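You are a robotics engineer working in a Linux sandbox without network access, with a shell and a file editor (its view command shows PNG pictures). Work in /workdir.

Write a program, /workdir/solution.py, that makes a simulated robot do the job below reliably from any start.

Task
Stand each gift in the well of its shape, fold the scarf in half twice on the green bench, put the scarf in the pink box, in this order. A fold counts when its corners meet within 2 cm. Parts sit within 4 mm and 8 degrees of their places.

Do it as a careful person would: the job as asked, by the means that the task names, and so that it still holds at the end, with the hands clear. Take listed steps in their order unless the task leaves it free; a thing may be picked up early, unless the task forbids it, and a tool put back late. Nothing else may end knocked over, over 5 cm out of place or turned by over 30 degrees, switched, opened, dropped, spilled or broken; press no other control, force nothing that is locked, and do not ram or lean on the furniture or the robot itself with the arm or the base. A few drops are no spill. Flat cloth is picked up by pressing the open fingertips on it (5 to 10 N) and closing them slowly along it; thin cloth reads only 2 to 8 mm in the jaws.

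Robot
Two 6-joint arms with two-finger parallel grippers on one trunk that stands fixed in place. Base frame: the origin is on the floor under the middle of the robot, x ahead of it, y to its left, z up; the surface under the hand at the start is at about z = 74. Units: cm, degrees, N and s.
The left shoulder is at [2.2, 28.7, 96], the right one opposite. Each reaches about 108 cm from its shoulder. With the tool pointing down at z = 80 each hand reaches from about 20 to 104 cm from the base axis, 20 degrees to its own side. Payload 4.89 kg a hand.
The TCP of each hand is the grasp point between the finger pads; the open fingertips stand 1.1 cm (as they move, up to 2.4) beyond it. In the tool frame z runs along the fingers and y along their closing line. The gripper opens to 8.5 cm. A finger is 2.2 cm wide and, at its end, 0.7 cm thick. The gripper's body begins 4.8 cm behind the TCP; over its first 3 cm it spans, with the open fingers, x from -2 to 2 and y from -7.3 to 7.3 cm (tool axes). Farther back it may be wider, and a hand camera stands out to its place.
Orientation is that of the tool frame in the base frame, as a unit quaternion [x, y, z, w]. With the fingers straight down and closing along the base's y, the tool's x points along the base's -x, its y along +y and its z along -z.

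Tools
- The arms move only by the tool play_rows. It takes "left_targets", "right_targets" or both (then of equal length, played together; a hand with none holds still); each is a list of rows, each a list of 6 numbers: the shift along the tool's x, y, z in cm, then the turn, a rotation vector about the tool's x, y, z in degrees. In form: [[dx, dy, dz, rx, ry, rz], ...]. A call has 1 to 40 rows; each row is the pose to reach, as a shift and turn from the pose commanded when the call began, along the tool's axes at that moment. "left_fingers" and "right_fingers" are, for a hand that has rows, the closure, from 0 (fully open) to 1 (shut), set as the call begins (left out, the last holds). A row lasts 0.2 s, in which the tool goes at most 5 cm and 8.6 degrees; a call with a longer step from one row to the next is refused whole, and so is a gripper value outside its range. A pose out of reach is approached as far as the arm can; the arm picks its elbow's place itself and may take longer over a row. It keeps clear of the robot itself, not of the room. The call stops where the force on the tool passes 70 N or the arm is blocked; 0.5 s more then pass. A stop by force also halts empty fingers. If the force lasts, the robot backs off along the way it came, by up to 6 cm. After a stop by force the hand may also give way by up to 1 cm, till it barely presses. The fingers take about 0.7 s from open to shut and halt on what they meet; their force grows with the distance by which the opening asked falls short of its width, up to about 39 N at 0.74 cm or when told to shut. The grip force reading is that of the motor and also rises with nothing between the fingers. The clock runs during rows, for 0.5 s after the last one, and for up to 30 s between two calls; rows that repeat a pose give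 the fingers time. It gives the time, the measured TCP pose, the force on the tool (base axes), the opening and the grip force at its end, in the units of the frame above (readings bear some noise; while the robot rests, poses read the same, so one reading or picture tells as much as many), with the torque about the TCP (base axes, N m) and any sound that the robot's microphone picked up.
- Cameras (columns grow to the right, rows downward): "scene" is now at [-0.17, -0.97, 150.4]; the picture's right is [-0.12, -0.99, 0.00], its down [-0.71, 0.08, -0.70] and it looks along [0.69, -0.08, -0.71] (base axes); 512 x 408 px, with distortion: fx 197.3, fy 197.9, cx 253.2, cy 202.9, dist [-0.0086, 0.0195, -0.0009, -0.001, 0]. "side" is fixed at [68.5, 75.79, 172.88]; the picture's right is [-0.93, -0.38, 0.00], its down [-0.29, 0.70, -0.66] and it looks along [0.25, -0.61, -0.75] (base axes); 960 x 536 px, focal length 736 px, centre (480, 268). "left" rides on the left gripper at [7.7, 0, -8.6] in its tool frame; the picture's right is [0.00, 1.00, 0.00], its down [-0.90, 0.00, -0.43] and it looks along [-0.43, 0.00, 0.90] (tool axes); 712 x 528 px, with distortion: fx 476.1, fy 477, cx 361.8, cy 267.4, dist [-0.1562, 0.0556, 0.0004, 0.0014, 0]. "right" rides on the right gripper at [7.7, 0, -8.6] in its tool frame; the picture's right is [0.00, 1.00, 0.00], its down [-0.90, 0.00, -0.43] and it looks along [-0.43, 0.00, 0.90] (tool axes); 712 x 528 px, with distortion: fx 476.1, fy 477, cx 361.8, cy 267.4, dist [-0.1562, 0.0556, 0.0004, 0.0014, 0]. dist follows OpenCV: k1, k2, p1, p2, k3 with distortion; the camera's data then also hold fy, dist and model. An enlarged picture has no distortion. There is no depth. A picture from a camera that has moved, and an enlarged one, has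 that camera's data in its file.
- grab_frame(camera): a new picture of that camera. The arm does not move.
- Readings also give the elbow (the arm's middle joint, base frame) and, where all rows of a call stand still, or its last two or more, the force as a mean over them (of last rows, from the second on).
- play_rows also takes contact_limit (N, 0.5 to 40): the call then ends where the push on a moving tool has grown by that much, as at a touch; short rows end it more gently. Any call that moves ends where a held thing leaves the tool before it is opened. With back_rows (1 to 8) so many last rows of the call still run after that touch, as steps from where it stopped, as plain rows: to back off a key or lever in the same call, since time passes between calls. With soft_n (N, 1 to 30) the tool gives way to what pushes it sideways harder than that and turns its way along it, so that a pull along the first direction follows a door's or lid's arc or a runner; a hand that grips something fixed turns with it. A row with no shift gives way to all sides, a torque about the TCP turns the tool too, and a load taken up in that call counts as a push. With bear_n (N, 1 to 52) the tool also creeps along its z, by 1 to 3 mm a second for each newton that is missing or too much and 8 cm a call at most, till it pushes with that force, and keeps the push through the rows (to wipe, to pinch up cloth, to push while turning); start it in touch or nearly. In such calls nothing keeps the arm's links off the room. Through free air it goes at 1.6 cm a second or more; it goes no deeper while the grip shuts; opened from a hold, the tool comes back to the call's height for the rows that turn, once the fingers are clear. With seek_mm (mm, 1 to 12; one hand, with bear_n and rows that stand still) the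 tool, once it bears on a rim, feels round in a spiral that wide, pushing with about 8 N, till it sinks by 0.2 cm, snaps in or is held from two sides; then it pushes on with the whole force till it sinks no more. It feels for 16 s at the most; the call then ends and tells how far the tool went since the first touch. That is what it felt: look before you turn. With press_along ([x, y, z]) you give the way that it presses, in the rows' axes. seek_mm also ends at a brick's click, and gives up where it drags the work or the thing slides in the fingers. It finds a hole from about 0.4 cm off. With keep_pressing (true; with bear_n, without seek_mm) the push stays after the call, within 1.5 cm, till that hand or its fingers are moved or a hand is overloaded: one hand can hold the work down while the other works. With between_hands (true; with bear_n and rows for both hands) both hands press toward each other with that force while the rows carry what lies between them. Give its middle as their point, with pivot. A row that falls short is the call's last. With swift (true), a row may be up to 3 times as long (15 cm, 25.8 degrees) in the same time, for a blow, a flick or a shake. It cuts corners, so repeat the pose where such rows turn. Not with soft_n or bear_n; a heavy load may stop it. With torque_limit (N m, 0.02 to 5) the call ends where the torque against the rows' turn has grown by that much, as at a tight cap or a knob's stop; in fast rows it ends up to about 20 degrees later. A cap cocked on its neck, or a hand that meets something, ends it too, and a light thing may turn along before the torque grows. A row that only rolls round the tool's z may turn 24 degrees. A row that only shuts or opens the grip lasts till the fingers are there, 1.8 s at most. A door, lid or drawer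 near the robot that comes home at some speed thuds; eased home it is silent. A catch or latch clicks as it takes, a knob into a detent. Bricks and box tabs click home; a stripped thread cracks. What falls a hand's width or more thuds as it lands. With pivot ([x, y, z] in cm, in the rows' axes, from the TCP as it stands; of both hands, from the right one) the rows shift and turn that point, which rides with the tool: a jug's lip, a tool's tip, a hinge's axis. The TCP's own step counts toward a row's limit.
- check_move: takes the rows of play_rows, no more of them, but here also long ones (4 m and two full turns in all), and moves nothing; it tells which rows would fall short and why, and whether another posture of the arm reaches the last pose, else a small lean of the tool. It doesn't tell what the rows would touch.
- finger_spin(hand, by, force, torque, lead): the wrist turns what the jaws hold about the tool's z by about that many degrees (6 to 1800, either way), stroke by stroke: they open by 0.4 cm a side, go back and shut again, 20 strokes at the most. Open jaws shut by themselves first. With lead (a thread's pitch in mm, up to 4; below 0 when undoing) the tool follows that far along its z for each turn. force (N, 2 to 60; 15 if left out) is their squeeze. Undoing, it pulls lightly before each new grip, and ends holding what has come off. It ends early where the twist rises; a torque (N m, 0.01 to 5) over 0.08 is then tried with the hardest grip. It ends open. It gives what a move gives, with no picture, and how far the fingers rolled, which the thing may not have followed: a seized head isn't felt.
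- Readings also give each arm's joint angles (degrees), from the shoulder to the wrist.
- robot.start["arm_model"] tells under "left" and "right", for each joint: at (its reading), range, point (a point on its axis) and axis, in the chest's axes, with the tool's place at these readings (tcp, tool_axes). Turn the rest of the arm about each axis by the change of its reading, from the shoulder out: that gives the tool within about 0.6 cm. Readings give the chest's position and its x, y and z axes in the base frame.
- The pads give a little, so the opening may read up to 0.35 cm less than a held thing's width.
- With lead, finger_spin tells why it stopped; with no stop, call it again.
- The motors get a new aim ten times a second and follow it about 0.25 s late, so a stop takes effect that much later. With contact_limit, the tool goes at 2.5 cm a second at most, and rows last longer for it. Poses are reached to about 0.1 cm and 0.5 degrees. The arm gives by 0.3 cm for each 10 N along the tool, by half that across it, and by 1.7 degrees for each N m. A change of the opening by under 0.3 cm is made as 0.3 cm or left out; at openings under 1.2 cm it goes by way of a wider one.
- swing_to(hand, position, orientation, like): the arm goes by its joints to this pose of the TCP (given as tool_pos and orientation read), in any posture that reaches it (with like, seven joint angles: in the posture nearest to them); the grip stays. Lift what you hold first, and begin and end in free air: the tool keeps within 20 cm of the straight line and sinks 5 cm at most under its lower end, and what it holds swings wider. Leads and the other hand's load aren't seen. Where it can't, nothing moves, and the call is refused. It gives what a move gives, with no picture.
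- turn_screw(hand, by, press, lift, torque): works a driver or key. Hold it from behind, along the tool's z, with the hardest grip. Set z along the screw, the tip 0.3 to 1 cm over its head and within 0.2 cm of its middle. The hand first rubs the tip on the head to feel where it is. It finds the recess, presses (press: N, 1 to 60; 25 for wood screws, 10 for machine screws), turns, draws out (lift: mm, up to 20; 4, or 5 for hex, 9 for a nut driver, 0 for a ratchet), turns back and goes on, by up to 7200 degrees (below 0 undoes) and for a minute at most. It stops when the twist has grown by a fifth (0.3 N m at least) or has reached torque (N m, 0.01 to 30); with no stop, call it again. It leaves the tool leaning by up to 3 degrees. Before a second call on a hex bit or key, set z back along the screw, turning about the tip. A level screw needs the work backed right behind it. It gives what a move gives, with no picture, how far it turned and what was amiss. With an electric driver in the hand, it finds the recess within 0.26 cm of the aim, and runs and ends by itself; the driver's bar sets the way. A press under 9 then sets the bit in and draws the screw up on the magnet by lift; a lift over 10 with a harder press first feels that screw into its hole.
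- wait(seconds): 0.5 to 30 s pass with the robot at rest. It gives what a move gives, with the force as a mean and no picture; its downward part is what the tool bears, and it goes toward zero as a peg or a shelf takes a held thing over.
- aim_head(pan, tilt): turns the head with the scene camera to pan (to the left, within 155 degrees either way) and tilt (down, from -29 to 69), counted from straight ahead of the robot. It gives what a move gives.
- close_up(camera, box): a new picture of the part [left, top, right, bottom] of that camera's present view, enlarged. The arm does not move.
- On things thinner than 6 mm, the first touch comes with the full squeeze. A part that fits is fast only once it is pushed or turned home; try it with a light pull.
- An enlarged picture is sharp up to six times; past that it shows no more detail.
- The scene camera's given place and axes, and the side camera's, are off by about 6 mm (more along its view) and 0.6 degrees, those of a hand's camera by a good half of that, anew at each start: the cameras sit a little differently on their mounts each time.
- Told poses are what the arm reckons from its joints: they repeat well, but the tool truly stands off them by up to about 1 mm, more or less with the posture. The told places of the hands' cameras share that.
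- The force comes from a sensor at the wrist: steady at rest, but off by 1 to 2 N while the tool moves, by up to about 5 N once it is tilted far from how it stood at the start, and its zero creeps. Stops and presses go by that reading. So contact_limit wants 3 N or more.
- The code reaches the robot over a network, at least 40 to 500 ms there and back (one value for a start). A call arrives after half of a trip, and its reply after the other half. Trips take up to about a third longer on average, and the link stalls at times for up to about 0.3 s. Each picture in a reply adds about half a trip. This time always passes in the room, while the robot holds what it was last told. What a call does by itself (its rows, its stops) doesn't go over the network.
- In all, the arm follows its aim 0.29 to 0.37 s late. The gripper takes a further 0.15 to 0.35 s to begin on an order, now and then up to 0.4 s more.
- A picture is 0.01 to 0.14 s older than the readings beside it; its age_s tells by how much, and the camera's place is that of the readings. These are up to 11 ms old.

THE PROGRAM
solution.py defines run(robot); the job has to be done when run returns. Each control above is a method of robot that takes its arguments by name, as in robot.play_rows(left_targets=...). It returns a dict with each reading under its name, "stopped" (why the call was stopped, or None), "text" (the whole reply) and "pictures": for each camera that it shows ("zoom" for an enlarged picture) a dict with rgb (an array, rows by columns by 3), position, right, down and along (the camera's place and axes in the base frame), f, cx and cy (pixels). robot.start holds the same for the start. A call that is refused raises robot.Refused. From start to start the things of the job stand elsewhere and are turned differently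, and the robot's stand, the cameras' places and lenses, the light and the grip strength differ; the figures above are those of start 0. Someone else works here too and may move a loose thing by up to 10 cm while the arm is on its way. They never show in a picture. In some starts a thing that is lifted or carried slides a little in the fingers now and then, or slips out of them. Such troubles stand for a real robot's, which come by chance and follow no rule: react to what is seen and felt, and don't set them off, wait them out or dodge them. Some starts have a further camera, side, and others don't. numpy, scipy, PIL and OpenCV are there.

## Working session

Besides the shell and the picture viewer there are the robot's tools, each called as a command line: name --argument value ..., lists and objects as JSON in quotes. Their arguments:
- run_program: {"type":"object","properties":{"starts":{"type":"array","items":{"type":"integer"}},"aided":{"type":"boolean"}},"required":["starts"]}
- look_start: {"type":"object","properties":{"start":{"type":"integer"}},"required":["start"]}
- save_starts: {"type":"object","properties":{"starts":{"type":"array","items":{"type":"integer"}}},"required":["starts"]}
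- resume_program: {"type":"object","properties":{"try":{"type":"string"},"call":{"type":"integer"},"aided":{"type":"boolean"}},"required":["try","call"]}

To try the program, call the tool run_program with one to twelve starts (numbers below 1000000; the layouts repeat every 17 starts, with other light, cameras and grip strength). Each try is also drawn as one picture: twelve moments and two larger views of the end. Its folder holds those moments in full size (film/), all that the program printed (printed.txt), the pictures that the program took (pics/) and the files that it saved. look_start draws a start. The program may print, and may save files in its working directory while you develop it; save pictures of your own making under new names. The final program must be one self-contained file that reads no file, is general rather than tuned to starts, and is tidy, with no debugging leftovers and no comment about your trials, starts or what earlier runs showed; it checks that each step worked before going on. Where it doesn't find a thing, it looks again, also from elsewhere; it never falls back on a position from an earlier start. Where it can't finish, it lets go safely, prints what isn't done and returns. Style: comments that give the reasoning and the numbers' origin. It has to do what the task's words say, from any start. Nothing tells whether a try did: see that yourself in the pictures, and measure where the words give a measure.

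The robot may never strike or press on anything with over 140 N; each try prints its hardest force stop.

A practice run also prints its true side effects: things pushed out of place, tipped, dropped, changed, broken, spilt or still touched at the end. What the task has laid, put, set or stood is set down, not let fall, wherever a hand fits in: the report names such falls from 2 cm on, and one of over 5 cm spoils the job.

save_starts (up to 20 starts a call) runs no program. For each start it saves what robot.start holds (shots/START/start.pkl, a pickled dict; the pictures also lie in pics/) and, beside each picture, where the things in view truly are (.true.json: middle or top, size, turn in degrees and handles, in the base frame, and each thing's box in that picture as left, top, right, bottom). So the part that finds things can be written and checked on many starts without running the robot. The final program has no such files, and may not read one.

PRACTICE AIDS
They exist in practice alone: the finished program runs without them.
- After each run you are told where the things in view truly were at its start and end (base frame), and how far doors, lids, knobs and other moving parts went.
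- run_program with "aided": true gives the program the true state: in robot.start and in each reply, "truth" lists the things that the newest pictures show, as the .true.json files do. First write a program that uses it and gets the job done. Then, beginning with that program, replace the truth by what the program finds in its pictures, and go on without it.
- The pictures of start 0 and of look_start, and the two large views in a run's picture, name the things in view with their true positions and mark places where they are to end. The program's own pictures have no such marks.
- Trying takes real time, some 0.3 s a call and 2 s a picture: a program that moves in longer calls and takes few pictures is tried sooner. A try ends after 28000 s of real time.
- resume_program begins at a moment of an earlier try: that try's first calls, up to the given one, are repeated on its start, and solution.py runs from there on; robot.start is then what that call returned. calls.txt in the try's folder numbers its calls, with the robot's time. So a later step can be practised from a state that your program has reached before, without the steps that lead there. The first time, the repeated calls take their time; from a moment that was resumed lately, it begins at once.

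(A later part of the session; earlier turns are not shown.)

run_program --starts '[1735,1773,2042,2044,2047,3009,3010,3012,3020,4016,4017,4020]' --aided true

```text
start 1735: the program ran to its end; ended at 246 s after 161 calls; force stops 0; side effects: none; picture: runs/085_start1735/film.png
truly, at the start (base frame, cm): ring box middle [62.0, -3.7, 75.5], turned 144.0 degrees; scent bottle middle [60.1, -14.9, 76.2], turned -123.0 degrees; pill box middle [65.7, -15.8, 75.2], turned 114.0 degrees; lipstick case middle [64.2, -24.0, 77.2], turned 21.0 degrees; scarf ring middle [66.7, -38.5, 75.2], turned -24.0 degrees; brooch box middle [78.7, -48.4, 75.4], turned -71.0 degrees; locket box middle [63.7, -32.2, 75.3], turned -20.0 degrees; scarf middle [78.0, 26.6, 74.1], its own corners [[57.7, 41.4, 74.0], [62.6, 6.6, 74.0], [98.3, 11.5, 74.0], [93.3, 46.6, 74.0]], 100% lying open; green bench top [92.7, -12.5, 74.0], turned -90.0 degrees; pink box top [84.0, -12.5, 74.4], turned -90.0 degrees
truly, at the end (base frame, cm): ring box middle [63.6, -9.1, 75.5], turned 149.0 degrees; scent bottle middle [60.1, -14.9, 76.2], turned -123.0 degrees; pill box middle [65.7, -15.8, 75.2], turned 114.0 degrees; lipstick case middle [64.2, -24.0, 77.2], turned 21.0 degrees; scarf ring middle [66.7, -38.5, 75.2], turned -24.0 degrees; brooch box middle [78.7, -48.4, 75.4], turned -71.0 degrees; locket box middle [63.7, -32.2, 75.3], turned -20.0 degrees; scarf middle [83.6, -12.7, 74.9], its own corners [[92.4, -20.4, 74.5], [92.0, -20.9, 74.5], [91.9, -21.2, 74.5], [91.3, -21.6, 74.4]], 24% lying open; green bench top [92.7, -12.5, 74.0], turned -90.0 degrees; pink box top [84.0, -12.5, 74.4], turned -90.0 degrees; pink box middle [84.0, -18.5, 75.5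], turned -90.0 degrees; folded teal t-shirt middle [78.6, 67.9, 79.2], turned -91.0 degrees; folded teal t-shirt middle [79.4, 67.3, 77.1], turned -89.0 degrees

start 1773: the program ran to its end; ended at 310 s after 157 calls; force stops 0; side effects: none; picture: runs/085_start1773/film.png
truly, at the start (base frame, cm): ring box middle [66.8, -6.8, 75.5], turned -90.0 degrees; scent bottle middle [64.0, 1.1, 76.2], turned 151.0 degrees; pill box middle [63.1, -13.2, 75.2], turned -101.0 degrees; lipstick case middle [73.5, -41.6, 77.2], turned -36.0 degrees; scarf ring middle [59.8, -5.3, 75.2], turned 21.0 degrees; brooch box middle [63.8, -32.4, 75.4], turned 65.0 degrees; locket box middle [66.8, -24.5, 75.3], turned -112.0 degrees; scarf middle [77.8, 24.3, 74.1], its own corners [[57.8, 39.4, 74.0], [62.1, 4.5, 74.0], [97.8, 8.9, 74.0], [93.5, 44.1, 74.0]], 100% lying open; green bench top [92.7, -12.5, 74.0], turned -90.0 degrees; pink box top [84.0, -12.5, 74.4], turned -90.0 degrees; pink box middle [84.0, -18.5, 75.5], turned -90.0 degrees
truly, at the end (base frame, cm): ring box middle [66.8, -6.8, 75.5], turned -90.0 degrees; scent bottle middle [64.0, 1.1, 76.2], turned 151.0 degrees; pill box middle [63.1, -13.2, 75.2], turned -101.0 degrees; lipstick case middle [73.5, -41.6, 77.2], turned -36.0 degrees; scarf ring middle [59.8, -5.3, 75.2], turned 21.0 degrees; brooch box middle [63.8, -32.4, 75.4], turned 65.0 degrees; locket box middle [66.8, -24.5, 75.3], turned -112.0 degrees; scarf middle [83.8, -12.5, 74.8], its own corners [[91.3, -21.2, 74.5], [91.9, -21.1, 74.4], [91.7, -21.4, 74.5], [91.2, -21.9, 74.4]], 25% lying open; green bench top [92.7, -12.5, 74.0], turned -90.0 degrees; pink box top [84.0, -12.5, 74.4], turned -90.0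 degrees; pink box middle [84.0, -18.5, 75.5], turned -90.0 degrees; folded teal t-shirt middle [78.6, 67.9, 79.2], turned -91.0 degrees; folded teal t-shirt middle [79.4, 67.3, 77.1], turned -89.0 degrees

start 2042: the program ran to its end; ended at 266 s after 157 calls; force stops 0; side effects: none; picture: runs/085_start2042/film.png
truly, at the start (base frame, cm): ring box middle [65.0, -48.8, 75.5], turned -170.0 degrees; scent bottle middle [80.0, -67.4, 76.2], turned -59.0 degrees; pill box middle [66.0, -25.0, 75.2], turned -168.0 degrees; lipstick case middle [61.2, -33.4, 77.2], turned 146.0 degrees; scarf ring middle [66.1, -18.8, 75.2], turned -141.0 degrees; brooch box middle [64.8, -70.1, 75.4], turned -99.0 degrees; locket box middle [67.5, -59.5, 75.3], turned 179.0 degrees; scarf middle [82.0, 6.3, 74.1], its own corners [[61.7, 21.1, 74.0], [66.6, -13.7, 74.0], [102.3, -8.7, 74.0], [97.3, 26.4, 74.0]], 100% lying open; green bench top [92.7, -32.5, 74.0], turned -90.0 degrees; pink box top [84.0, -32.5, 74.4], turned -90.0 degrees
truly, at the end (base frame, cm): ring box middle [65.0, -48.8, 75.5], turned -170.0 degrees; scent bottle middle [80.0, -67.4, 76.2], turned -59.0 degrees; pill box middle [60.4, -23.4, 75.2], turned -154.0 degrees; lipstick case middle [61.2, -33.4, 77.2], turned 146.0 degrees; scarf ring middle [66.1, -18.8, 75.2], turned -141.0 degrees; brooch box middle [64.8, -70.1, 75.4], turned -99.0 degrees; locket box middle [67.5, -59.5, 75.3], turned 179.0 degrees; scarf middle [83.6, -32.5, 74.8], its own corners [[92.4, -40.3, 75.2], [91.2, -39.5, 75.6], [91.5, -40.4, 76.7], [92.3, -41.0, 75.0]], 25% lying open; green bench top [92.7, -32.5, 74.0], turned -90.0 degrees; pink box top [84.0, -32.5, 74.4], turned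 -90.0 degrees; pink box middle [84.0, -38.5, 75.5], turned -90.0 degrees; folded teal t-shirt middle [78.6, 48.0, 79.2], turned -91.0 degrees; folded teal t-shirt middle [79.3, 47.4, 77.1], turned -89.0 degrees; folded teal t-shirt middle [79.2, 47.7, 75.0], turned -89.0 degrees

start 2044: the program ran to its end; ended at 319 s after 165 calls; force stops 0; side effects: none; picture: runs/085_start2044/film.png
truly, at the start (base frame, cm): ring box middle [65.6, -23.2, 75.5], turned 67.0 degrees; scent bottle middle [67.1, -36.7, 76.2], turned 130.0 degrees; pill box middle [64.3, -13.7, 75.2], turned -26.0 degrees; lipstick case middle [60.9, -54.0, 77.2], turned 68.0 degrees; scarf ring middle [67.7, -56.6, 75.2], turned -68.0 degrees; brooch box middle [62.6, -47.4, 75.4], turned 69.0 degrees; locket box middle [66.2, -30.0, 75.3], turned -21.0 degrees; scarf middle [84.4, 13.3, 74.1], its own corners [[65.1, 29.4, 74.0], [67.8, -5.7, 74.0], [103.7, -3.0, 74.0], [101.0, 32.4, 74.0]], 100% lying open; green bench top [92.8, -22.5, 74.0], turned -90.0 degrees; pink box top [84.0, -22.5, 74.4], turned -90.0 degrees; pink box middle [84.0, -28.5, 75.5], turned -90.0 degrees
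truly, at the end (base frame, cm): ring box middle [65.6, -23.2, 75.5], turned 67.0 degrees; scent bottle middle [67.1, -36.7, 76.2], turned 130.0 degrees; pill box middle [64.3, -13.7, 75.2], turned -26.0 degrees; lipstick case middle [60.9, -54.0, 77.2], turned 68.0 degrees; scarf ring middle [67.7, -56.6, 75.2], turned -68.0 degrees; brooch box middle [62.6, -47.4, 75.4], turned 69.0 degrees; locket box middle [66.2, -30.0, 75.3], turned -21.0 degrees; scarf middle [83.8, -22.4, 74.9], its own corners [[92.0, -30.9, 74.5], [91.0, -31.3, 74.5], [91.0, -31.3, 74.5], [91.4, -31.9, 74.4]], 25% lying open; green bench top [92.8, -22.5, 74.0], turned -90.0 degrees; pink box top [84.0, -22.5, 74.4], turned -90.0 degrees; pink box middle [84.0, -28.5, 75.5], turned -90.0 degrees; folded teal t-shirt middle [78.6, 58.0, 79.2], turned -91.0 degrees; folded teal t-shirt middle [79.3, 57.4, 77.1], turned -89.0 degrees; folded teal t-shirt middle [79.2, 57.7, 75.0], turned -89.0 degrees

start 2047: the program ran to its end; ended at 292 s after 161 calls; force stops 0; side effects: none; picture: runs/085_start2047/film.png
truly, at the start (base frame, cm): ring box middle [60.8, -14.6, 75.5], turned -74.0 degrees; scent bottle middle [64.6, -46.4, 76.2], turned 46.0 degrees; pill box middle [64.0, -3.5, 75.2], turned 1.0 degrees; lipstick case middle [75.7, -52.6, 77.2], turned -64.0 degrees; scarf ring middle [66.5, -15.7, 75.2], turned 20.0 degrees; brooch box middle [81.5, -49.6, 75.4], turned -109.0 degrees; locket box middle [59.4, -30.5, 75.3], turned 130.0 degrees; scarf middle [85.1, 19.9, 74.1], its own corners [[66.5, 36.8, 74.0], [67.7, 1.6, 74.0], [103.7, 2.8, 74.0], [102.4, 38.3, 74.0]], 100% lying open; green bench top [92.8, -17.5, 74.0], turned -90.0 degrees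; pink box top [84.0, -17.5, 74.4], turned -90.0 degrees
truly, at the end (base frame, cm): ring box middle [60.8, -14.6, 75.5], turned -74.0 degrees; scent bottle middle [64.6, -46.4, 76.2], turned 46.0 degrees; pill box middle [64.0, -3.5, 75.2], turned 1.0 degrees; lipstick case middle [75.7, -52.6, 77.2], turned -64.0 degrees; scarf ring middle [66.5, -15.7, 75.2], turned 20.0 degrees; brooch box middle [81.5, -49.6, 75.4], turned -109.0 degrees; locket box middle [59.4, -30.5, 75.3], turned 130.0 degrees; scarf middle [84.0, -17.6, 74.9], its own corners [[92.3, -26.3, 74.5], [91.3, -25.9, 74.5], [91.4, -26.5, 74.6], [91.4, -27.0, 74.4]], 24% lying open; green bench top [92.8, -17.5, 74.0], turned -90.0 degrees; pink box top [84.0, -17.5, 74.4], turned -90.0 degrees; pink box middle [84.0, -23.5, 75.5], turned -90.0 degrees; folded teal t-shirt middle [78.6, 63.0, 79.2], turned -91.0 degrees; folded teal t-shirt middle [79.3, 62.4, 77.1], turned -89.0 degrees; folded teal t-shirt middle [79.2, 62.7, 75.0], turned -89.0 degrees

start 3009: the program ran to its end; ended at 268 s after 161 calls; force stops 0; side effects: none; picture: runs/085_start3009/film.png
truly, at the start (base frame, cm): ring box middle [64.5, -3.8, 75.5], turned -91.0 degrees; scent bottle middle [64.9, -12.4, 76.2], turned -100.0 degrees; pill box middle [63.1, 3.1, 75.2], turned -67.0 degrees; lipstick case middle [59.0, -5.2, 77.2], turned -105.0 degrees; scarf ring middle [64.1, -19.3, 75.2], turned -83.0 degrees; brooch box middle [61.7, -44.4, 75.4], turned 164.0 degrees; locket box middle [78.8, -44.8, 75.3], turned -104.0 degrees; scarf middle [84.3, 24.1, 74.1], its own corners [[65.8, 41.1, 74.0], [66.8, 5.9, 74.0], [102.8, 6.8, 74.0], [101.8, 42.3, 74.0]], 100% lying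 open; green bench top [92.7, -12.5, 74.0], turned -90.0 degrees; pink box top [84.0, -12.5, 74.4], turned -90.0 degrees; pink box middle [84.0, -18.5, 75.5], turned -90.0 degrees
truly, at the end (base frame, cm): ring box middle [64.5, -3.8, 75.5], turned -91.0 degrees; scent bottle middle [64.9, -12.4, 76.2], turned -100.0 degrees; pill box middle [63.1, 3.1, 75.2], turned -67.0 degrees; lipstick case middle [59.0, -5.2, 77.2], turned -105.0 degrees; scarf ring middle [64.1, -19.3, 75.2], turned -83.0 degrees; brooch box middle [61.7, -44.4, 75.4], turned 164.0 degrees; locket box middle [78.8, -44.8, 75.3], turned -104.0 degrees; scarf middle [83.6, -12.5, 74.9], its own corners [[92.0, -20.7, 74.5], [91.0, -20.7, 74.5], [90.8, -21.4, 74.5], [91.4, -21.8, 74.4]], 25% lying open; green bench top [92.7, -12.5, 74.0], turned -90.0 degrees; pink box top [84.0, -12.5, 74.4], turned -90.0 degrees; pink box middle [84.0, -18.5, 75.5], turned -90.0 degrees; folded teal t-shirt middle [78.6, 67.9, 79.2], turned -91.0 degrees; folded teal t-shirt middle [79.4, 67.3, 77.1], turned -89.0 degrees

start 3010: the program ran to its end; ended at 280 s after 163 calls; force stops 0; side effects: none; picture: runs/085_start3010/film.png
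truly, at the start (base frame, cm): ring box middle [62.0, -3.7, 75.5], turned 144.0 degrees; scent bottle middle [60.1, -14.9, 76.2], turned -123.0 degrees; pill box middle [65.7, -15.8, 75.2], turned 114.0 degrees; lipstick case middle [64.2, -24.0, 77.2], turned 21.0 degrees; scarf ring middle [66.7, -38.5, 75.2], turned -24.0 degrees; brooch box middle [78.7, -48.4, 75.4], turned -71.0 degrees; locket box middle [63.7, -32.2, 75.3], turned -20.0 degrees; scarf middle [78.0, 26.6, 74.1], its own corners [[57.7, 41.4, 74.0], [62.6, 6.6, 74.0], [98.3, 11.5, 74.0], [93.3, 46.6, 74.0]], 100% lying open; green bench top [92.7, -12.5, 74.0], turned -90.0 degrees; pink box top [84.0, -12.5, 74.4], turned -90.0 degrees; pink box middle [84.0, -18.5, 75.5], turned -90.0 degrees
truly, at the end (base frame, cm): ring box middle [62.0, -3.7, 75.5], turned 144.0 degrees; scent bottle middle [60.1, -14.9, 76.2], turned -123.0 degrees; pill box middle [65.7, -15.8, 75.2], turned 114.0 degrees; lipstick case middle [64.2, -24.0, 77.2], turned 21.0 degrees; scarf ring middle [66.7, -38.5, 75.2], turned -24.0 degrees; brooch box middle [78.7, -48.4, 75.4], turned -71.0 degrees; locket box middle [63.7, -32.2, 75.3], turned -20.0 degrees; scarf middle [83.7, -12.7, 74.8], its own corners [[91.2, -21.2, 74.5], [91.8, -21.3, 74.5], [91.5, -21.8, 74.9], [91.4, -21.9, 74.4]], 24% lying open; green bench top [92.7, -12.5, 74.0], turned -90.0 degrees; pink box top [84.0, -12.5, 74.4], turned -90.0 degrees; pink box middle [84.0, -18.5, 75.5], turned -90.0 degrees; folded teal t-shirt middle [78.6, 67.9, 79.2], turned -91.0 degrees; folded teal t-shirt middle [79.4, 67.3, 77.1], turned -89.0 degrees

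start 3012: the program ran to its end; ended at 178 s after 126 calls; force stops 0; side effects: none; picture: runs/085_start3012/film.png
truly, at the start (base frame, cm): ring box middle [68.6, -27.8, 75.5], turned -161.0 degrees; scent bottle middle [68.8, -18.6, 76.2], turned 99.0 degrees; pill box middle [66.8, -12.3, 75.2], turned 74.0 degrees; lipstick case middle [89.1, -63.2, 77.2], turned -77.0 degrees; scarf ring middle [81.7, -55.8, 75.2], turned 116.0 degrees; brooch box middle [76.6, -67.1, 75.4], turned 72.0 degrees; locket box middle [67.1, -51.1, 75.3], turned -157.0 degrees; scarf middle [91.5, 10.9, 74.1], its own corners [[71.7, 26.4, 74.0], [75.4, -8.6, 74.0], [111.3, -4.8, 74.0], [107.5, 30.4, 74.0]], 100% lying open; green bench top [97.8, -27.5, 74.0], turned -90.0 degrees; pink box top [89.0, -27.5, 74.4], turned -90.0 degrees
truly, at the end (base frame, cm): ring box middle [68.6, -27.8, 75.5], turned -161.0 degrees; scent bottle middle [68.8, -18.6, 76.2], turned 99.0 degrees; pill box middle [66.8, -12.3, 75.2], turned 74.0 degrees; lipstick case middle [89.1, -63.2, 77.2], turned -77.0 degrees; scarf ring middle [81.7, -55.8, 75.2], turned 116.0 degrees; brooch box middle [76.6, -67.1, 75.4], turned 72.0 degrees; locket box middle [67.1, -51.1, 75.3], turned -157.0 degrees; scarf middle [75.8, 6.1, 74.0], its own corners [[60.5, 24.7, 71.9], [62.0, -9.5, 70.8], [92.0, -13.1, 74.0], [94.5, 22.8, 74.0]], 94% lying open; green bench top [97.8, -27.5, 74.0], turned -90.0 degrees; pink box top [89.0, -27.5, 74.4], turned -90.0 degrees; folded teal t-shirt middle [83.6, 53.0, 79.2], turned -91.0 degrees; folded teal t-shirt middle [84.3, 52.4, 77.1], turned -89.0 degrees; folded teal t-shirt middle [84.2, 52.7, 75.0], turned -89.0 degrees

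start 3020: the program ran to its end; ended at 271 s after 164 calls; force stops 0; side effects: none; picture: runs/085_start3020/film.png
truly, at the start (base frame, cm): ring box middle [68.0, -0.1, 75.5], turned 142.0 degrees; scent bottle middle [61.1, -19.2, 76.2], turned -167.0 degrees; pill box middle [61.9, 0.2, 75.2], turned 5.0 degrees; lipstick case middle [65.5, -32.1, 77.2], turned 15.0 degrees; scarf ring middle [63.2, -12.4, 75.2], turned 40.0 degrees; brooch box middle [63.7, -26.6, 75.4], turned 39.0 degrees; locket box middle [69.8, -51.5, 75.3], turned -26.0 degrees; scarf middle [80.5, 26.1, 74.1], its own corners [[61.0, 41.8, 74.0], [64.2, 6.8, 74.0], [100.0, 10.1, 74.0], [96.8, 45.4, 74.0]], 100% lying open; green bench top [92.7, -12.5, 74.0], turned -90.0 degrees; pink box top [84.0, -12.5, 74.4], turned -90.0 degrees; pink box middle [84.0, -18.5, 75.5], turned -90.0 degrees
truly, at the end (base frame, cm): ring box middle [68.0, -0.1, 75.5], turned 142.0 degrees; scent bottle middle [61.1, -19.2, 76.2], turned -167.0 degrees; pill box middle [61.9, 0.2, 75.2], turned 5.0 degrees; lipstick case middle [65.5, -32.1, 77.2], turned 15.0 degrees; scarf ring middle [63.2, -12.4, 75.2], turned 40.0 degrees; brooch box middle [63.7, -26.6, 75.4], turned 39.0 degrees; locket box middle [69.8, -51.5, 75.3], turned -26.0 degrees; scarf middle [83.9, -12.6, 74.9], its own corners [[91.8, -21.4, 74.5], [91.9, -21.2, 74.5], [91.8, -21.6, 74.9], [91.8, -21.7, 74.4]], 25% lying open; green bench top [92.7, -12.5, 74.0], turned -90.0 degrees; pink box top [84.0, -12.5, 74.4], turned -90.0 degrees; pink box middle [84.0, -18.5, 75.5], turned -90.0 degrees; folded teal t-shirt middle [78.6, 67.9, 79.2], turned -91.0 degrees; folded teal t-shirt middle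 [79.4, 67.3, 77.1], turned -89.0 degrees

start 4016: the program ran to its end; ended at 285 s after 177 calls; force stops 0; side effects: none; picture: runs/085_start4016/film.png
truly, at the start (base frame, cm): ring box middle [65.6, -23.2, 75.5], turned 67.0 degrees; scent bottle middle [67.1, -36.7, 76.2], turned 130.0 degrees; pill box middle [64.3, -13.8, 75.2], turned -26.0 degrees; lipstick case middle [60.9, -54.1, 77.2], turned 68.0 degrees; scarf ring middle [67.7, -56.6, 75.2], turned -68.0 degrees; brooch box middle [62.6, -47.5, 75.4], turned 69.0 degrees; locket box middle [66.1, -30.1, 75.3], turned -21.0 degrees; scarf middle [84.4, 13.3, 74.1], its own corners [[65.1, 29.3, 74.0], [67.8, -5.7, 74.0], [103.7, -3.0, 74.0], [101.0, 32.3, 74.0]], 100% lying open; green bench top [92.7, -22.5, 74.0], turned -90.0 degrees; pink box top [84.0, -22.5, 74.4], turned -90.0 degrees; pink box middle [84.0, -28.5, 75.5], turned -90.0 degrees; ink pad lid middle [35.0, -76.3, 79.4], turned to -0.0 degrees (shut 0.0, open 175.0); ink pad middle [35.0, -76.4, 78.6], turned 180.0 degrees
truly, at the end (base frame, cm): ring box middle [65.6, -23.2, 75.5], turned 67.0 degrees; scent bottle middle [67.1, -36.7, 76.2], turned 130.0 degrees; pill box middle [64.3, -13.8, 75.2], turned -26.0 degrees; lipstick case middle [60.9, -54.1, 77.2], turned 68.0 degrees; scarf ring middle [67.7, -56.6, 75.2], turned -68.0 degrees; brooch box middle [62.6, -47.5, 75.4], turned 69.0 degrees; locket box middle [66.1, -30.1, 75.3], turned -21.0 degrees; scarf middle [83.5, -22.5, 74.9], its own corners [[91.4, -31.2, 74.5], [91.9, -31.2, 74.4], [91.5, -31.8, 74.5], [91.3, -31.7, 74.4]], 25% lying open; green bench top [92.7, -22.5, 74.0], turned -90.0 degrees; pink box top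 [84.0, -22.5, 74.4], turned -90.0 degrees; pink box middle [84.0, -28.5, 75.5], turned -90.0 degrees; folded teal t-shirt middle [78.6, 57.9, 79.2], turned -91.0 degrees; folded teal t-shirt middle [79.4, 57.3, 77.1], turned -89.0 degrees; folded teal t-shirt middle [79.2, 57.7, 75.0], turned -89.0 degrees
truly, parts that move: ink pad lid turns from 0 (shut) to 175 (open) degrees: -0 at the start, -0 to -0 on the way, -0 at the end

start 4017: the program ran to its end; ended at 255 s after 163 calls; force stops 0; side effects: none; picture: runs/085_start4017/film.png
truly, at the start (base frame, cm): ring box middle [66.8, -6.8, 75.5], turned -90.0 degrees; scent bottle middle [64.0, 1.1, 76.2], turned 151.0 degrees; pill box middle [63.1, -13.2, 75.2], turned -101.0 degrees; lipstick case middle [73.5, -41.6, 77.2], turned -36.0 degrees; scarf ring middle [59.8, -5.3, 75.2], turned 21.0 degrees; brooch box middle [63.8, -32.4, 75.4], turned 65.0 degrees; locket box middle [66.8, -24.5, 75.3], turned -112.0 degrees; scarf middle [77.8, 24.3, 74.1], its own corners [[57.8, 39.4, 74.0], [62.1, 4.5, 74.0], [97.8, 8.9, 74.0], [93.5, 44.1, 74.0]], 100% lying open; green bench top [92.7, -12.5, 74.0], turned -90.0 degrees; pink box top [84.0, -12.5, 74.4], turned -90.0 degrees; pink box middle [84.0, -18.5, 75.5], turned -90.0 degrees
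truly, at the end (base frame, cm): ring box middle [66.8, -6.8, 75.5], turned -90.0 degrees; scent bottle middle [64.0, 1.1, 76.2], turned 151.0 degrees; pill box middle [63.1, -13.2, 75.2], turned -101.0 degrees; lipstick case middle [73.5, -41.6, 77.2], turned -36.0 degrees; scarf ring middle [59.8, -5.3, 75.2], turned 21.0 degrees; brooch box middle [63.8, -32.4, 75.4], turned 65.0 degrees; locket box middle [66.8, -24.5, 75.3], turned -112.0 degrees; scarf middle [83.6, -12.5, 74.9], its own corners [[92.1, -20.8, 74.5], [91.1, -21.0, 74.5], [91.0, -21.5, 74.5], [91.5, -21.8, 74.4]], 25% lying open; green bench top [92.7, -12.5, 74.0], turned -90.0 degrees; pink box top [84.0, -12.5, 74.4], turned -90.0 degrees; pink box middle [84.0, -18.5, 75.5], turned -90.0 degrees; folded teal t-shirt middle [78.6, 67.9, 79.2], turned -91.0 degrees; folded teal t-shirt middle [79.4, 67.3, 77.1], turned -89.0 degrees

start 4020: the program ran to its end; ended at 283 s after 157 calls; force stops 0; side effects: none; picture: runs/085_start4020/film.png
truly, at the start (base frame, cm): ring box middle [60.8, -26.5, 75.5], turned -117.0 degrees; scent bottle middle [66.5, -27.3, 76.2], turned -60.0 degrees; pill box middle [68.7, -19.9, 75.2], turned -176.0 degrees; lipstick case middle [66.9, -61.2, 77.2], turned 118.0 degrees; scarf ring middle [68.2, -46.7, 75.2], turned -15.0 degrees; brooch box middle [61.6, -49.8, 75.4], turned 92.0 degrees; locket box middle [63.2, -39.5, 75.3], turned -157.0 degrees; scarf middle [84.9, 6.7, 74.1], its own corners [[64.2, 20.9, 74.0], [70.1, -13.7, 74.0], [105.6, -7.8, 74.0], [99.7, 27.2, 74.0]], 100% lying open; green bench top [92.8, -32.5, 74.0], turned -90.0 degrees; pink box top [84.0, -32.5, 74.4], turned -90.0 degrees; pink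 box middle [84.0, -38.5, 75.5], turned -90.0 degrees
truly, at the end (base frame, cm): ring box middle [60.8, -26.5, 75.5], turned -117.0 degrees; scent bottle middle [66.5, -27.3, 76.2], turned -60.0 degrees; pill box middle [68.7, -19.9, 75.2], turned -176.0 degrees; lipstick case middle [66.9, -61.2, 77.2], turned 118.0 degrees; scarf ring middle [68.2, -46.7, 75.2], turned -15.0 degrees; brooch box middle [61.6, -49.8, 75.4], turned 92.0 degrees; locket box middle [63.2, -39.5, 75.3], turned -157.0 degrees; scarf middle [83.9, -32.6, 74.9], its own corners [[91.9, -41.7, 74.5], [91.6, -41.1, 74.5], [91.7, -41.4, 74.6], [91.3, -42.1, 74.4]], 24% lying open; green bench top [92.8, -32.5, 74.0], turned -90.0 degrees; pink box top [84.0, -32.5, 74.4], turned -90.0 degrees; pink box middle [84.0, -38.5, 75.5], turned -90.0 degrees; folded teal t-shirt middle [78.6, 48.0, 79.2], turned -91.0 degrees; folded teal t-shirt middle [79.3, 47.4, 77.1], turned -89.0 degrees; folded teal t-shirt middle [79.2, 47.7, 75.0], turned -89.0 degrees
```

```bash
cd /workdir && python3 dev/sum3.py 085; sed -n '/^edge/,$p' runs/085_start3012/log.txt | cut -c1-210 | head -24;  sed -n '/FOLD 2/,$p' runs/085_start2042/log.txt | cut -c1-210
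```

```text
1735 f1 [-0.2  0.3][-0.4  0. ]|turn [ 0.1  0.3][-0.2  0.3]|und [ 0.1  0.3]|top [ 0.7  0.6] -4.4|f2 1.5 [[1.2, 0.9], [1.1, 0.4], [1.1, 0.2]]|end 1.6 sl 3 h 3
           MOVED ring box [62.0, -3.7, 75.5] [63.6, -9.1, 75.5] 0 call 38 pic 8
1773 f1 [-0.3  0.1][-0.2 -0.1]|turn [ 0.   0.4][-0.2  0.1]|und [-0.1  0.4]|top [ 0.   0.2] -1.1|f2 1.3 [[0.4, 0.5], [1.1, 0.6], [1.0, 0.3]]|end 1.1 sl 3 h 3
2042 f1 [-0.2  0.1][-0.3 -0.1]|turn [ 0.1  0.4][-0.1  0.2]|und [ 0.1  0.4]|top [ 0.   0.4] -2.3|f2 0.6 [[0.2, 0.4], [-0.3, 0.3], [-0.2, -0.1]]|end 2.0 sl 3 h 3
           MOVED pill box [66.0, -25.0, 75.2] [60.4, -23.4, 75.2] 0 call 76 pic 17
2044 f1 [ 0.3  0.2][-0.1 -0.1]|turn [ 0.2 -0.2][ 0.   0.1]|und [ 0.1  0. ]|top [ 0.4  0.6] -2.8|f2 1.3 [[0.8, 1.0], [-0.1, 0.4], [-0.2, 0.3]]|end 1.2 sl 3 h 3
           STOP call 126 245.8 stopped in row 3 (right hand): the held thing left the tool; the commanded pose is now the measured one
2047 f1 [-0.2  0.4][-0.3  0. ]|turn [ 0.3  0.3][-0.2  0.3]|und [ 0.3  0.3]|top [ 0.5  0.5] -3.9|f2 1.1 [[1.0, 0.5], [0.3, 0.7], [0.5, 0.4]]|end 1.1 sl 3 h 3
3009 f1 [-0.6  0.3][-0.5 -0.1]|turn [ 0.2  0.6][-0.1  0.4]|und [ 0.2  0.6]|top [ 0.5  0.9] -2.5|f2 1.4 [[0.9, 1.1], [0.2, 1.0], [0.1, 0.4]]|end 1.4 sl 3 h 3
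3010 f1 [-0.4 -0.1][-0.2 -0.3]|turn [-0.3  0.5][-0.3  0.1]|und [-0.2  0.5]|top [-0.2  0.2] 0.0|f2 0.8 [[0.0, 0.4], [0.7, 0.4], [0.5, 0.0]]|end 0.8 sl 3 h 3
3012  sl 5 h 0
        LIFT moved [[0.3999999999999999, 0.10000000000000142], [0.8000000000000003, 0.40000000000000036], [-0.20000000000000284, -0.10000000000000009], [0.0, 0.0]]
        LIFT moved [[0.20000000000000018, 0.0], [0.7000000000000001, 0.10000000000000053], [-0.1999999999999993, 0.0], [-0.10000000000000142, -0.10000000000000142]]
        LIFT moved [[0.6000000000000001, -0.4000000000000057], [0.8, 0.1999999999999993], [-0.10000000000000142, 0.0], [-0.10000000000000142, 0.0]]
        TROUBLE the scarf could not be lined up with the bench's edge 125
3020 f1 [-0.3  0. ][-0.3 -0.2]|turn [-0.2  0.4][-0.3  0.1]|und [-0.1  0.4]|top [-0.1  0.2] -0.6|f2 0.9 [[0.1, 0.3], [0.8, 0.4], [0.6, 0.1]]|end 0.6 sl 3 h 3
4016 f1 [-0.4  0. ][-0.3 -0.2]|turn [-0.2  0.5][-0.3  0.1]|und [-0.1  0.4]|top [-0.2  0.3] 0.0|f2 1.2 [[0.3, 0.5], [1.1, 0.4], [0.8, -0.1]]|end 0.8 sl 4 h 3
4017 f1 [-0.2  0.1][-0.4 -0.1]|turn [ 0.1  0.3][-0.1  0.3]|und [ 0.1  0.2]|top [ 0.5  0.5] -5.5|f2 1.2 [[0.9, 0.8], [0.2, 0.4], [0.0, 0.1]]|end 1.3 sl 3 h 3
4020 f1 [-0.2  0.3][-0.3 -0.1]|turn [ 0.2  0.2][-0.1  0.2]|und [ 0.2  0.2]|top [ 0.5  0.4] -5.6|f2 0.9 [[0.7, 0.5], [0.6, 0.5], [0.7, 0.4]]|end 1.0 sl 3 h 3
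edge 62.60010176467249 -15.13428416272826 0.0
  piece [29.33 26.06] 6.3 36.96 35.43 near [ 9.09 41.4 ] [12.91  6.53] views 3
     true [[9.2, 41.5, 0.0], [12.9, 6.5, 0.0], [48.8, 10.3, 0.0], [45.0, 45.5, 0.0]] d [35.2, 50.4, 36.0, 36.1, 50.5, 35.4] top 1.5
  slid None [([1.9, -0.3, 4.5], array([ 0.11,  0.06, -0.01])), ([1.8, 0.3, 3.9], array([ 0.06,  0.04, -0.01]))]
     pressed [[-2.1, 40.6, -0.4], [-2.1, 4.8, -0.4], [33.6, 4.4, 0.0], [33.8, 40.4, 0.0]] d [35.8, 50.8, 35.9, 35.7, 50.6, 36.0] top 0.4
  piece [15.67 22.45] 0.0 36.0 35.85 near [-2.32 40.38] [-1.87  4.53] views 2
     true [[-2.2, 40.5, -0.7], [-2.0, 4.8, -0.9], [33.6, 4.4, 0.0], [33.7, 40.4, 0.0]] d [35.7, 50.8, 35.9, 35.6, 50.4, 36.0] top 0.5
  slid None [([1.0, -1.2, 3.0], array([ 0.02, -0.01, -0.02])), ([1.3, 2.9, 3.4], array([ 0.07,  0.07, -0.03]))]
     pressed [[-2.3, 40.4, -0.2], [-2.5, 5.0, -0.5], [32.7, 4.3, 0.0], [32.8, 40.3, 0.0]] d [35.4, 50.3, 35.1, 35.2, 49.9, 36.0] top 0.3
  piece [15.  22.3] 0.0 34.95 35.85 near [-2.32 40.08] [-1.87  4.53] views 2
     true [[-2.2, 39.9, -1.1], [-2.2, 5.3, -1.6], [32.6, 4.3, 0.0], [32.5, 40.3, 0.0]] d [34.6, 49.8, 34.7, 34.9, 49.3, 36.0] top 0.7
  slid None [([0.0, -3.4, 5.4], array([ 0.06, -0.09, -0.02])), ([1.8, 1.9, 3.7], array([ 0.03,  0.07, -0.02]))]
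     pressed [[-2.6, 40.0, -0.3], [-2.7, 5.1, -0.9], [32.1, 4.0, 0.0], [32.5, 40.0, 0.0]] d [34.9, 50.0, 35.1, 34.8, 49.6, 36.0] top 0.8
  piece [14.84 22.18] -0.6 34.69 35.92 near [-2.3  40.25] [-1.74  4.85] views 2
     true [[-2.2, 40.1, -1.1], [-1.9, 5.5, -2.3], [31.9, 3.9, 0.0], [32.5, 40.0, 0.0]] d [34.6, 49.7, 34.7, 33.9, 48.8, 36.1] top 0.9
  slid None [([1.5, -2.5, 4.8], array([ 0.04, -0.06, -0.02])), ([1.1, 1.8, 2.6], array([0.03, 0.06, 0.  ]))]
     pressed [[-2.5, 40.3, -0.5], [-1.6, 5.8, -2.8], [31.3, 3.5, 0.0], [32.4, 39.5, 0.0]] d [34.6, 50.0, 34.9, 33.1, 48.0, 36.0] top 0.7
  piece [14.38 22.02] -1.7 34.7 35.93 near [-2.4  40.46] [-0.88  5.43] views 2
     true [[-2.3, 40.3, -1.2], [-0.9, 5.9, -2.9], [31.1, 3.5, 0.0], [32.3, 39.4, 0.0]] d [34.5, 49.7, 34.6, 32.2, 47.3, 35.9] top 0.9
  slid None [([1.5, 0.6, 5.1], array([ 0.03, -0.02, -0.01])), ([1.7, 2.7, 3.9], array([ 0.08,  0.08, -0.02]))]
     pressed [[-2.6, 40.2, -0.6], [-1.3, 5.4, -2.5], [29.6, 2.0, 0.0], [32.1, 37.9, 0.0]] d [34.9, 50.0, 34.8, 31.2, 46.7, 36.0] top 1.7
  piece [13.86 21.02] -3.5 33.87 35.95 near [-1.88 39.95] [-1.33  5.13] views 2
     true [[-2.0, 39.8, -2.1], [-0.5, 5.6, -3.2], [29.5, 2.0, 0.0], [32.0, 37.9, 0.0]] d [34.3, 49.2, 34.1, 30.4, 45.9, 36.0] top 0.9
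TROUBLE the scarf could not be lined up with the bench's edge 125
FOLD 2 112
  slid None [([2.8, -1.7, 8.5], array([ 0.16, -0.17, -0.08]))]
     pressed [[-1.4, 13.2, 0.0], [-1.6, 13.7, 0.2], [-1.9, 13.5, 0.4], [-1.8, 13.3, -0.2]] d [0.6, 0.7, 0.5, 0.4, 0.6, 0.6] top 3.3
  piece [ 6.98 22.46] 1.4 18.92 18.11 near [-2.67 31.19] [-2.12 13.31] views 1
     true [[-1.6, 13.3, 0.0], [-1.8, 13.7, 0.0], [-2.1, 13.6, 0.0], [-1.9, 13.3, -0.3]] d [0.4, 0.6, 0.4, 0.3, 0.5, 0.5] top 3.3
TURNED 212.6 124
  sight [ 84.42 -38.49  74.  ] 0 0.85
  refit [-0.01 -0.01  0.  ] 0.0 0.98
     under [[-1.6, 13.3, 0.0], [-1.8, 13.7, 0.0], [-2.1, 13.6, 0.0], [-1.9, 13.3, -0.3]] d [0.4, 0.6, 0.4, 0.3, 0.5, 0.5] top 3.3
     lifted [[-1.6, 13.3, 0.3], [-1.7, 13.7, 0.4], [-2.1, 13.6, 0.5], [-2.0, 13.3, 0.3]] d [0.4, 0.6, 0.4, 0.4, 0.5, 0.4] top 3.3
  hem [(0.2, [3.7, -0.8, 5.0], array([ 0.07, -0.  ,  0.2 ]))]
     gripped [[-1.3, 13.3, 1.3], [-1.4, 13.8, 1.5], [-1.4, 13.9, 2.4], [-2.0, 13.6, 0.7]] d [0.5, 1.3, 1.0, 0.9, 1.0, 1.8] top 3.3
     hang [[7.2, 19.3, 26.7], [6.8, 19.2, 26.0], [6.8, 19.6, 27.0], [5.5, 18.4, 26.8]] d [0.8, 0.6, 1.9, 1.1, 1.7, 1.8] top 27.0
     laid [[34.7, -18.2, 4.0], [33.6, -18.1, 3.5], [34.0, -18.0, 4.9], [34.4, -19.5, 3.9]] d [1.2, 1.2, 1.3, 1.5, 1.7, 1.8] top 4.9
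  piece [ 25.95 -12.2 ] 0.0 17.85 18.15 near [17.93 -3.43] [ 17.03 -21.27] views 1
     true [[34.8, -20.2, 1.2], [33.6, -19.4, 1.6], [33.9, -20.3, 2.7], [34.7, -20.9, 1.0]] d [1.5, 1.8, 0.7, 1.5, 2.0, 2.0] top 3.7
  in box [9.4  9.23 0.4 ]
DONE 157
```

```bash
cd /workdir && cat > dev/sum4.py <<'E'
import glob,re,sys,numpy as np
np.set_printoptions(precision=1,suppress=True,linewidth=200,sign=' ')
for r in sorted(sum([glob.glob(f'/workdir/runs/{a}_*') for a in sys.argv[1:]],[])):
    try: T=open(r+'/log.txt').read()
    except: continue
    if 'DONE' not in T or 'FOLD 2' not in T: continue
    pre=re.findall(r'piece \[.*?\] (\S+) (\S+) (\S+) near',T[:T.index('FOLD 2')])[-1]
    T=T[T.index('FOLD 2'):]; D={}
    for m in re.finditer(r'\s+(\w+) (\[\[.*\]\]) d (\[.*\])',T): D[m[1]]=(np.array(eval(m[2])),max(eval(m[3])))
    if 'under' not in D: continue
    p=re.findall(r'piece \[.*?\] (\S+) (\S+) (\S+) near \[ *(\S+) .*?\] \[ *(\S+) ',T)[:-1]
    print(r[-13:],pre[0],pre[2],'|',len(p),p[-1][0],p[-1][1],p[-1][3],p[-1][4],'x',D['under'][0][:,0],'zg',D['gripped'][0][:,2],*[D[k][1] for k in ('under','gripped','hang','true')])
E
python3 dev/sum4.py 064 081 083 085
```

```text
064_start2040 -2.1 18.18 | 1 1.0 18.42 -2.54 -2.28 x [-1.8 -1.8 -2.3 -2.2] zg [ 1.1  1.3  1.8  1.1] 0.8 0.8 0.9 0.6
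064_start2042 -4.1 18.07 | 1 0.0 18.3 -2.47 -2.32 x [-1.3 -2.4 -2.4 -2.4] zg [ 1.   1.6  1.8  1.6] 1.6 1.5 1.4 1.7
064_start2044 -4.6 18.14 | 1 -1.3 18.3 -2.27 -2.56 x [-1.5 -2.7 -2.9 -2.5] zg [ 1.3  2.   2.2  1.7] 1.5 1.5 1.6 1.6
064_start2046 -1.8 18.41 | 1 1.6 18.76 -2.83 -2.24 x [-1.5 -1.8 -2.3 -2.1] zg [ 1.2  2.1  2.2  1.1] 0.9 1.4 2.4 1.0
064_start2047 -3.3 18.31 | 2 0.0 18.45 -2.47 -2.32 x [-1.8 -2.2 -2.6 -2.2] zg [ 1.5  1.8  2.2  1.7] 1.1 1.3 1.3 1.2
064_start2048 -1.2 18.52 | 1 0.0 18.75 -2.62 -2.32 x [-1.6 -1.5 -2.1 -2.1] zg [ 1.7  1.6  2.   1.4] 0.9 1.0 1.1 1.0
064_start2050 -1.3 18.39 | 1 1.2 18.77 -2.67 -2.28 x [-1.8 -1.6 -2.  -2.2] zg [ 1.4  1.4  1.7  1.2] 0.7 0.7 0.7 0.8
064_start2053 -2.9 18.12 | 1 0.0 18.45 -2.47 -2.32 x [-1.9 -1.9 -2.5 -2.3] zg [ 1.5  1.8  2.6  1.4] 0.7 1.3 1.6 0.9
064_start2054 -4.4 18.11 | 1 0.6 18.46 -2.5 -2.45 x [-2.  -2.  -2.5 -2.3] zg [ 1.5  1.6  2.   1.6] 1.0 0.9 1.0 0.9
064_start2056 -2.7 18.36 | 1 1.7 18.62 -2.86 -2.11 x [-1.3 -1.4 -2.4 -1.7] zg [ 1.1  1.2  1.8  0.8] 1.3 1.4 1.6 1.4
081_start1735 -4.1 18.05 | 1 0.7 18.32 -2.51 -2.45 x [-1.6 -1.8 -2.5 -2.4] zg [ 1.2  1.7  2.3  1.6] 1.0 1.3 1.2 1.2
081_start1773 0.0 17.7 | 1 0.0 17.85 -2.77 -2.47 x [-2.4 -1.9 -2.5 -2.4] zg [ 1.7  1.5  1.8  1.7] 1.9 1.9 1.9 2.0
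081_start2042 -1.1 18.51 | 1 0.0 18.75 -2.62 -2.47 x [-1.8 -2.2 -2.6 -2.3] zg [ 1.4  1.6  1.9  1. ] 1.1 1.4 1.3 1.1
081_start2044 -0.8 18.35 | 1 0.0 18.6 -2.62 -2.32 x [-1.9 -2.  -2.5 -2.2] zg [ 1.5  1.6  1.9  1.3] 0.9 0.9 1.1 1.0
081_start2047 -0.9 18.25 | 1 0.8 18.62 -2.51 -2.29 x [-1.9 -1.8 -2.4 -2.3] zg [ 1.4  1.5  2.   1.6] 0.8 0.8 0.7 0.8
081_start3009 -0.7 18.21 | 2 0.6 18.62 -2.64 -2.45 x [-1.9 -1.6 -2.4 -2.5] zg [ 1.3  1.2  1.7  1.6] 1.0 0.9 1.1 1.1
081_start3010 0.0 18.45 | 1 0.0 18.6 -2.47 -2.47 x [-1.7 -2.4 -2.6 -2.4] zg [ 1.5  1.8  2.   1.5] 1.1 1.1 1.5 1.1
081_start3012 -3.4 18.22 | 1 0.0 18.45 -2.62 -2.47 x [-1.3 -2.1 -2.6 -2.2] zg [ 1.1  1.6  1.9  1.5] 1.6 1.7 1.7 1.6
081_start3020 -1.8 18.55 | 1 1.0 18.76 -2.67 -2.14 x [-1.6 -1.5 -2.3 -2. ] zg [ 1.3  1.3  1.9  1.5] 1.0 1.1 1.1 1.2
083_start1735 -3.6 17.78 | 1 -0.7 17.93 -2.45 -2.51 x [-1.9 -2.7 -2.6 -2.6] zg [ 1.4  1.8  1.9  1.7] 1.2 1.2 1.2 1.2
083_start1773 -0.6 18.46 | 1 -0.7 18.62 -2.6 -2.21 x [-1.5 -2.3 -2.9 -1.9] zg [ 1.2  1.8  2.3  1.2] 1.5 1.7 2.0 1.6
083_start2042 -3.6 18.56 | 1 0.0 18.9 -2.47 -2.32 x [-1.5 -2.  -2.4 -2. ] zg [ 1.3  1.6  1.9  1.1] 1.2 1.2 1.3 1.3
083_start2044 -2.4 18.71 | 1 1.3 18.56 -2.69 -1.97 x [-1.3 -2.  -2.7 -1.8] zg [ 1.2  1.5  2.1  0.9] 1.9 1.9 2.0 2.1
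083_start2047 -6.0 18.55 | 1 1.6 18.58 -2.55 -1.96 x [-0.9 -1.7 -2.  -1.8] zg [ 1.2  1.6  2.4  1.5] 1.2 1.5 1.4 1.2
083_start3009 -4.0 18.23 | 1 0.0 18.45 -2.62 -2.47 x [-1.2 -2.1 -2.2 -2.3] zg [ 1.   1.5  1.8  1.5] 1.5 1.6 1.5 1.5
083_start3010 -2.6 18.75 | 2 0.0 18.9 -2.77 -2.32 x [-1.9 -2.2 -3.  -2.2] zg [ 1.5  1.8  2.2  1. ] 2.2 2.2 2.3 2.3
083_start3012 -5.3 18.27 | 1 1.9 18.33 -2.87 -2.55 x [-1.5 -2.  -2.6 -2.1] zg [ 1.2  1.5  2.   1.6] 1.3 1.3 1.4 1.1
083_start3020 -1.0 18.13 | 1 0.7 18.37 -2.81 -2.44 x [-2.1 -2.2 -2.5 -2.3] zg [ 1.5  1.6  1.9  1.6] 1.0 0.9 0.9 0.7
083_start4016 -2.6 18.69 | 2 0.0 18.6 -2.47 -2.47 x [-1.5 -2.3 -3.2 -2. ] zg [ 0.9  1.8  2.3  1.1] 2.6 2.6 2.4 2.4
083_start4017 -1.7 18.25 | 1 0.0 18.45 -2.47 -2.77 x [-1.7 -2.3 -3.3 -2.2] zg [ 1.4  1.8  2.5  1.4] 2.9 3.0 3.0 3.0
083_start4020 -5.2 18.33 | 1 0.0 18.45 -2.18 -2.02 x [-1.6 -2.1 -2.2 -2.1] zg [ 1.2  1.6  2.   1.3] 0.7 0.9 1.6 0.8
085_start1735 -4.9 18.13 | 1 0.7 18.46 -2.51 -2.6 x [-1.8 -2.2 -2.6 -2.5] zg [ 1.3  1.6  1.8  1.7] 1.4 1.4 1.4 1.6
085_start1773 -0.6 18.37 | 1 0.0 18.45 -2.62 -2.47 x [-2.1 -2.  -2.4 -2.6] zg [ 1.4  1.5  1.7  1.6] 1.2 1.1 1.0 1.1
085_start2042 -3.6 18.64 | 1 1.4 18.92 -2.67 -2.12 x [-1.6 -1.8 -2.1 -1.9] zg [ 1.3  1.5  2.4  0.7] 0.6 1.8 1.9 2.0
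085_start2044 -1.2 18.65 | 1 0.0 18.6 -2.32 -2.47 x [-1.6 -2.2 -2.1 -2.5] zg [ 1.2  1.7  1.6  1.7] 1.3 1.2 1.2 1.2
085_start2047 -2.9 18.53 | 1 1.7 18.64 -2.25 -2.41 x [-2.  -1.9 -2.2 -2.5] zg [ 1.4  1.4  1.8  1.7] 1.0 1.0 1.1 1.1
085_start3009 -3.4 18.24 | 1 0.0 18.6 -2.47 -2.47 x [-1.4 -1.5 -2.3 -2.4] zg [ 1.1  1.2  1.8  1.6] 1.3 1.2 1.2 1.4
085_start3010 0.0 18.3 | 1 1.2 18.62 -2.68 -2.43 x [-2.  -2.  -2.4 -2.2] zg [ 1.5  1.6  1.9  1.6] 0.7 0.6 0.7 0.8
085_start3020 -0.7 18.49 | 1 0.0 18.75 -2.62 -2.32 x [-2.  -1.9 -2.3 -2.3] zg [ 1.5  1.4  1.8  1.6] 0.9 0.8 1.0 0.6
085_start4016 -1.2 18.39 | 1 0.0 18.75 -2.77 -2.47 x [-1.8 -1.9 -2.4 -2.2] zg [ 1.4  1.6  2.   1.6] 1.1 1.0 1.0 0.8
085_start4017 -3.9 18.18 | 1 0.0 18.45 -2.47 -2.32 x [-1.4 -1.9 -2.4 -2.3] zg [ 1.4  1.6  2.   1.8] 1.3 1.3 1.3 1.3
085_start4020 -4.0 18.19 | 1 1.9 18.5 -2.42 -2.25 x [-2.  -1.9 -2.1 -2.5] zg [ 1.4  1.5  2.2  1.7] 0.9 1.0 0.9 1.0
```

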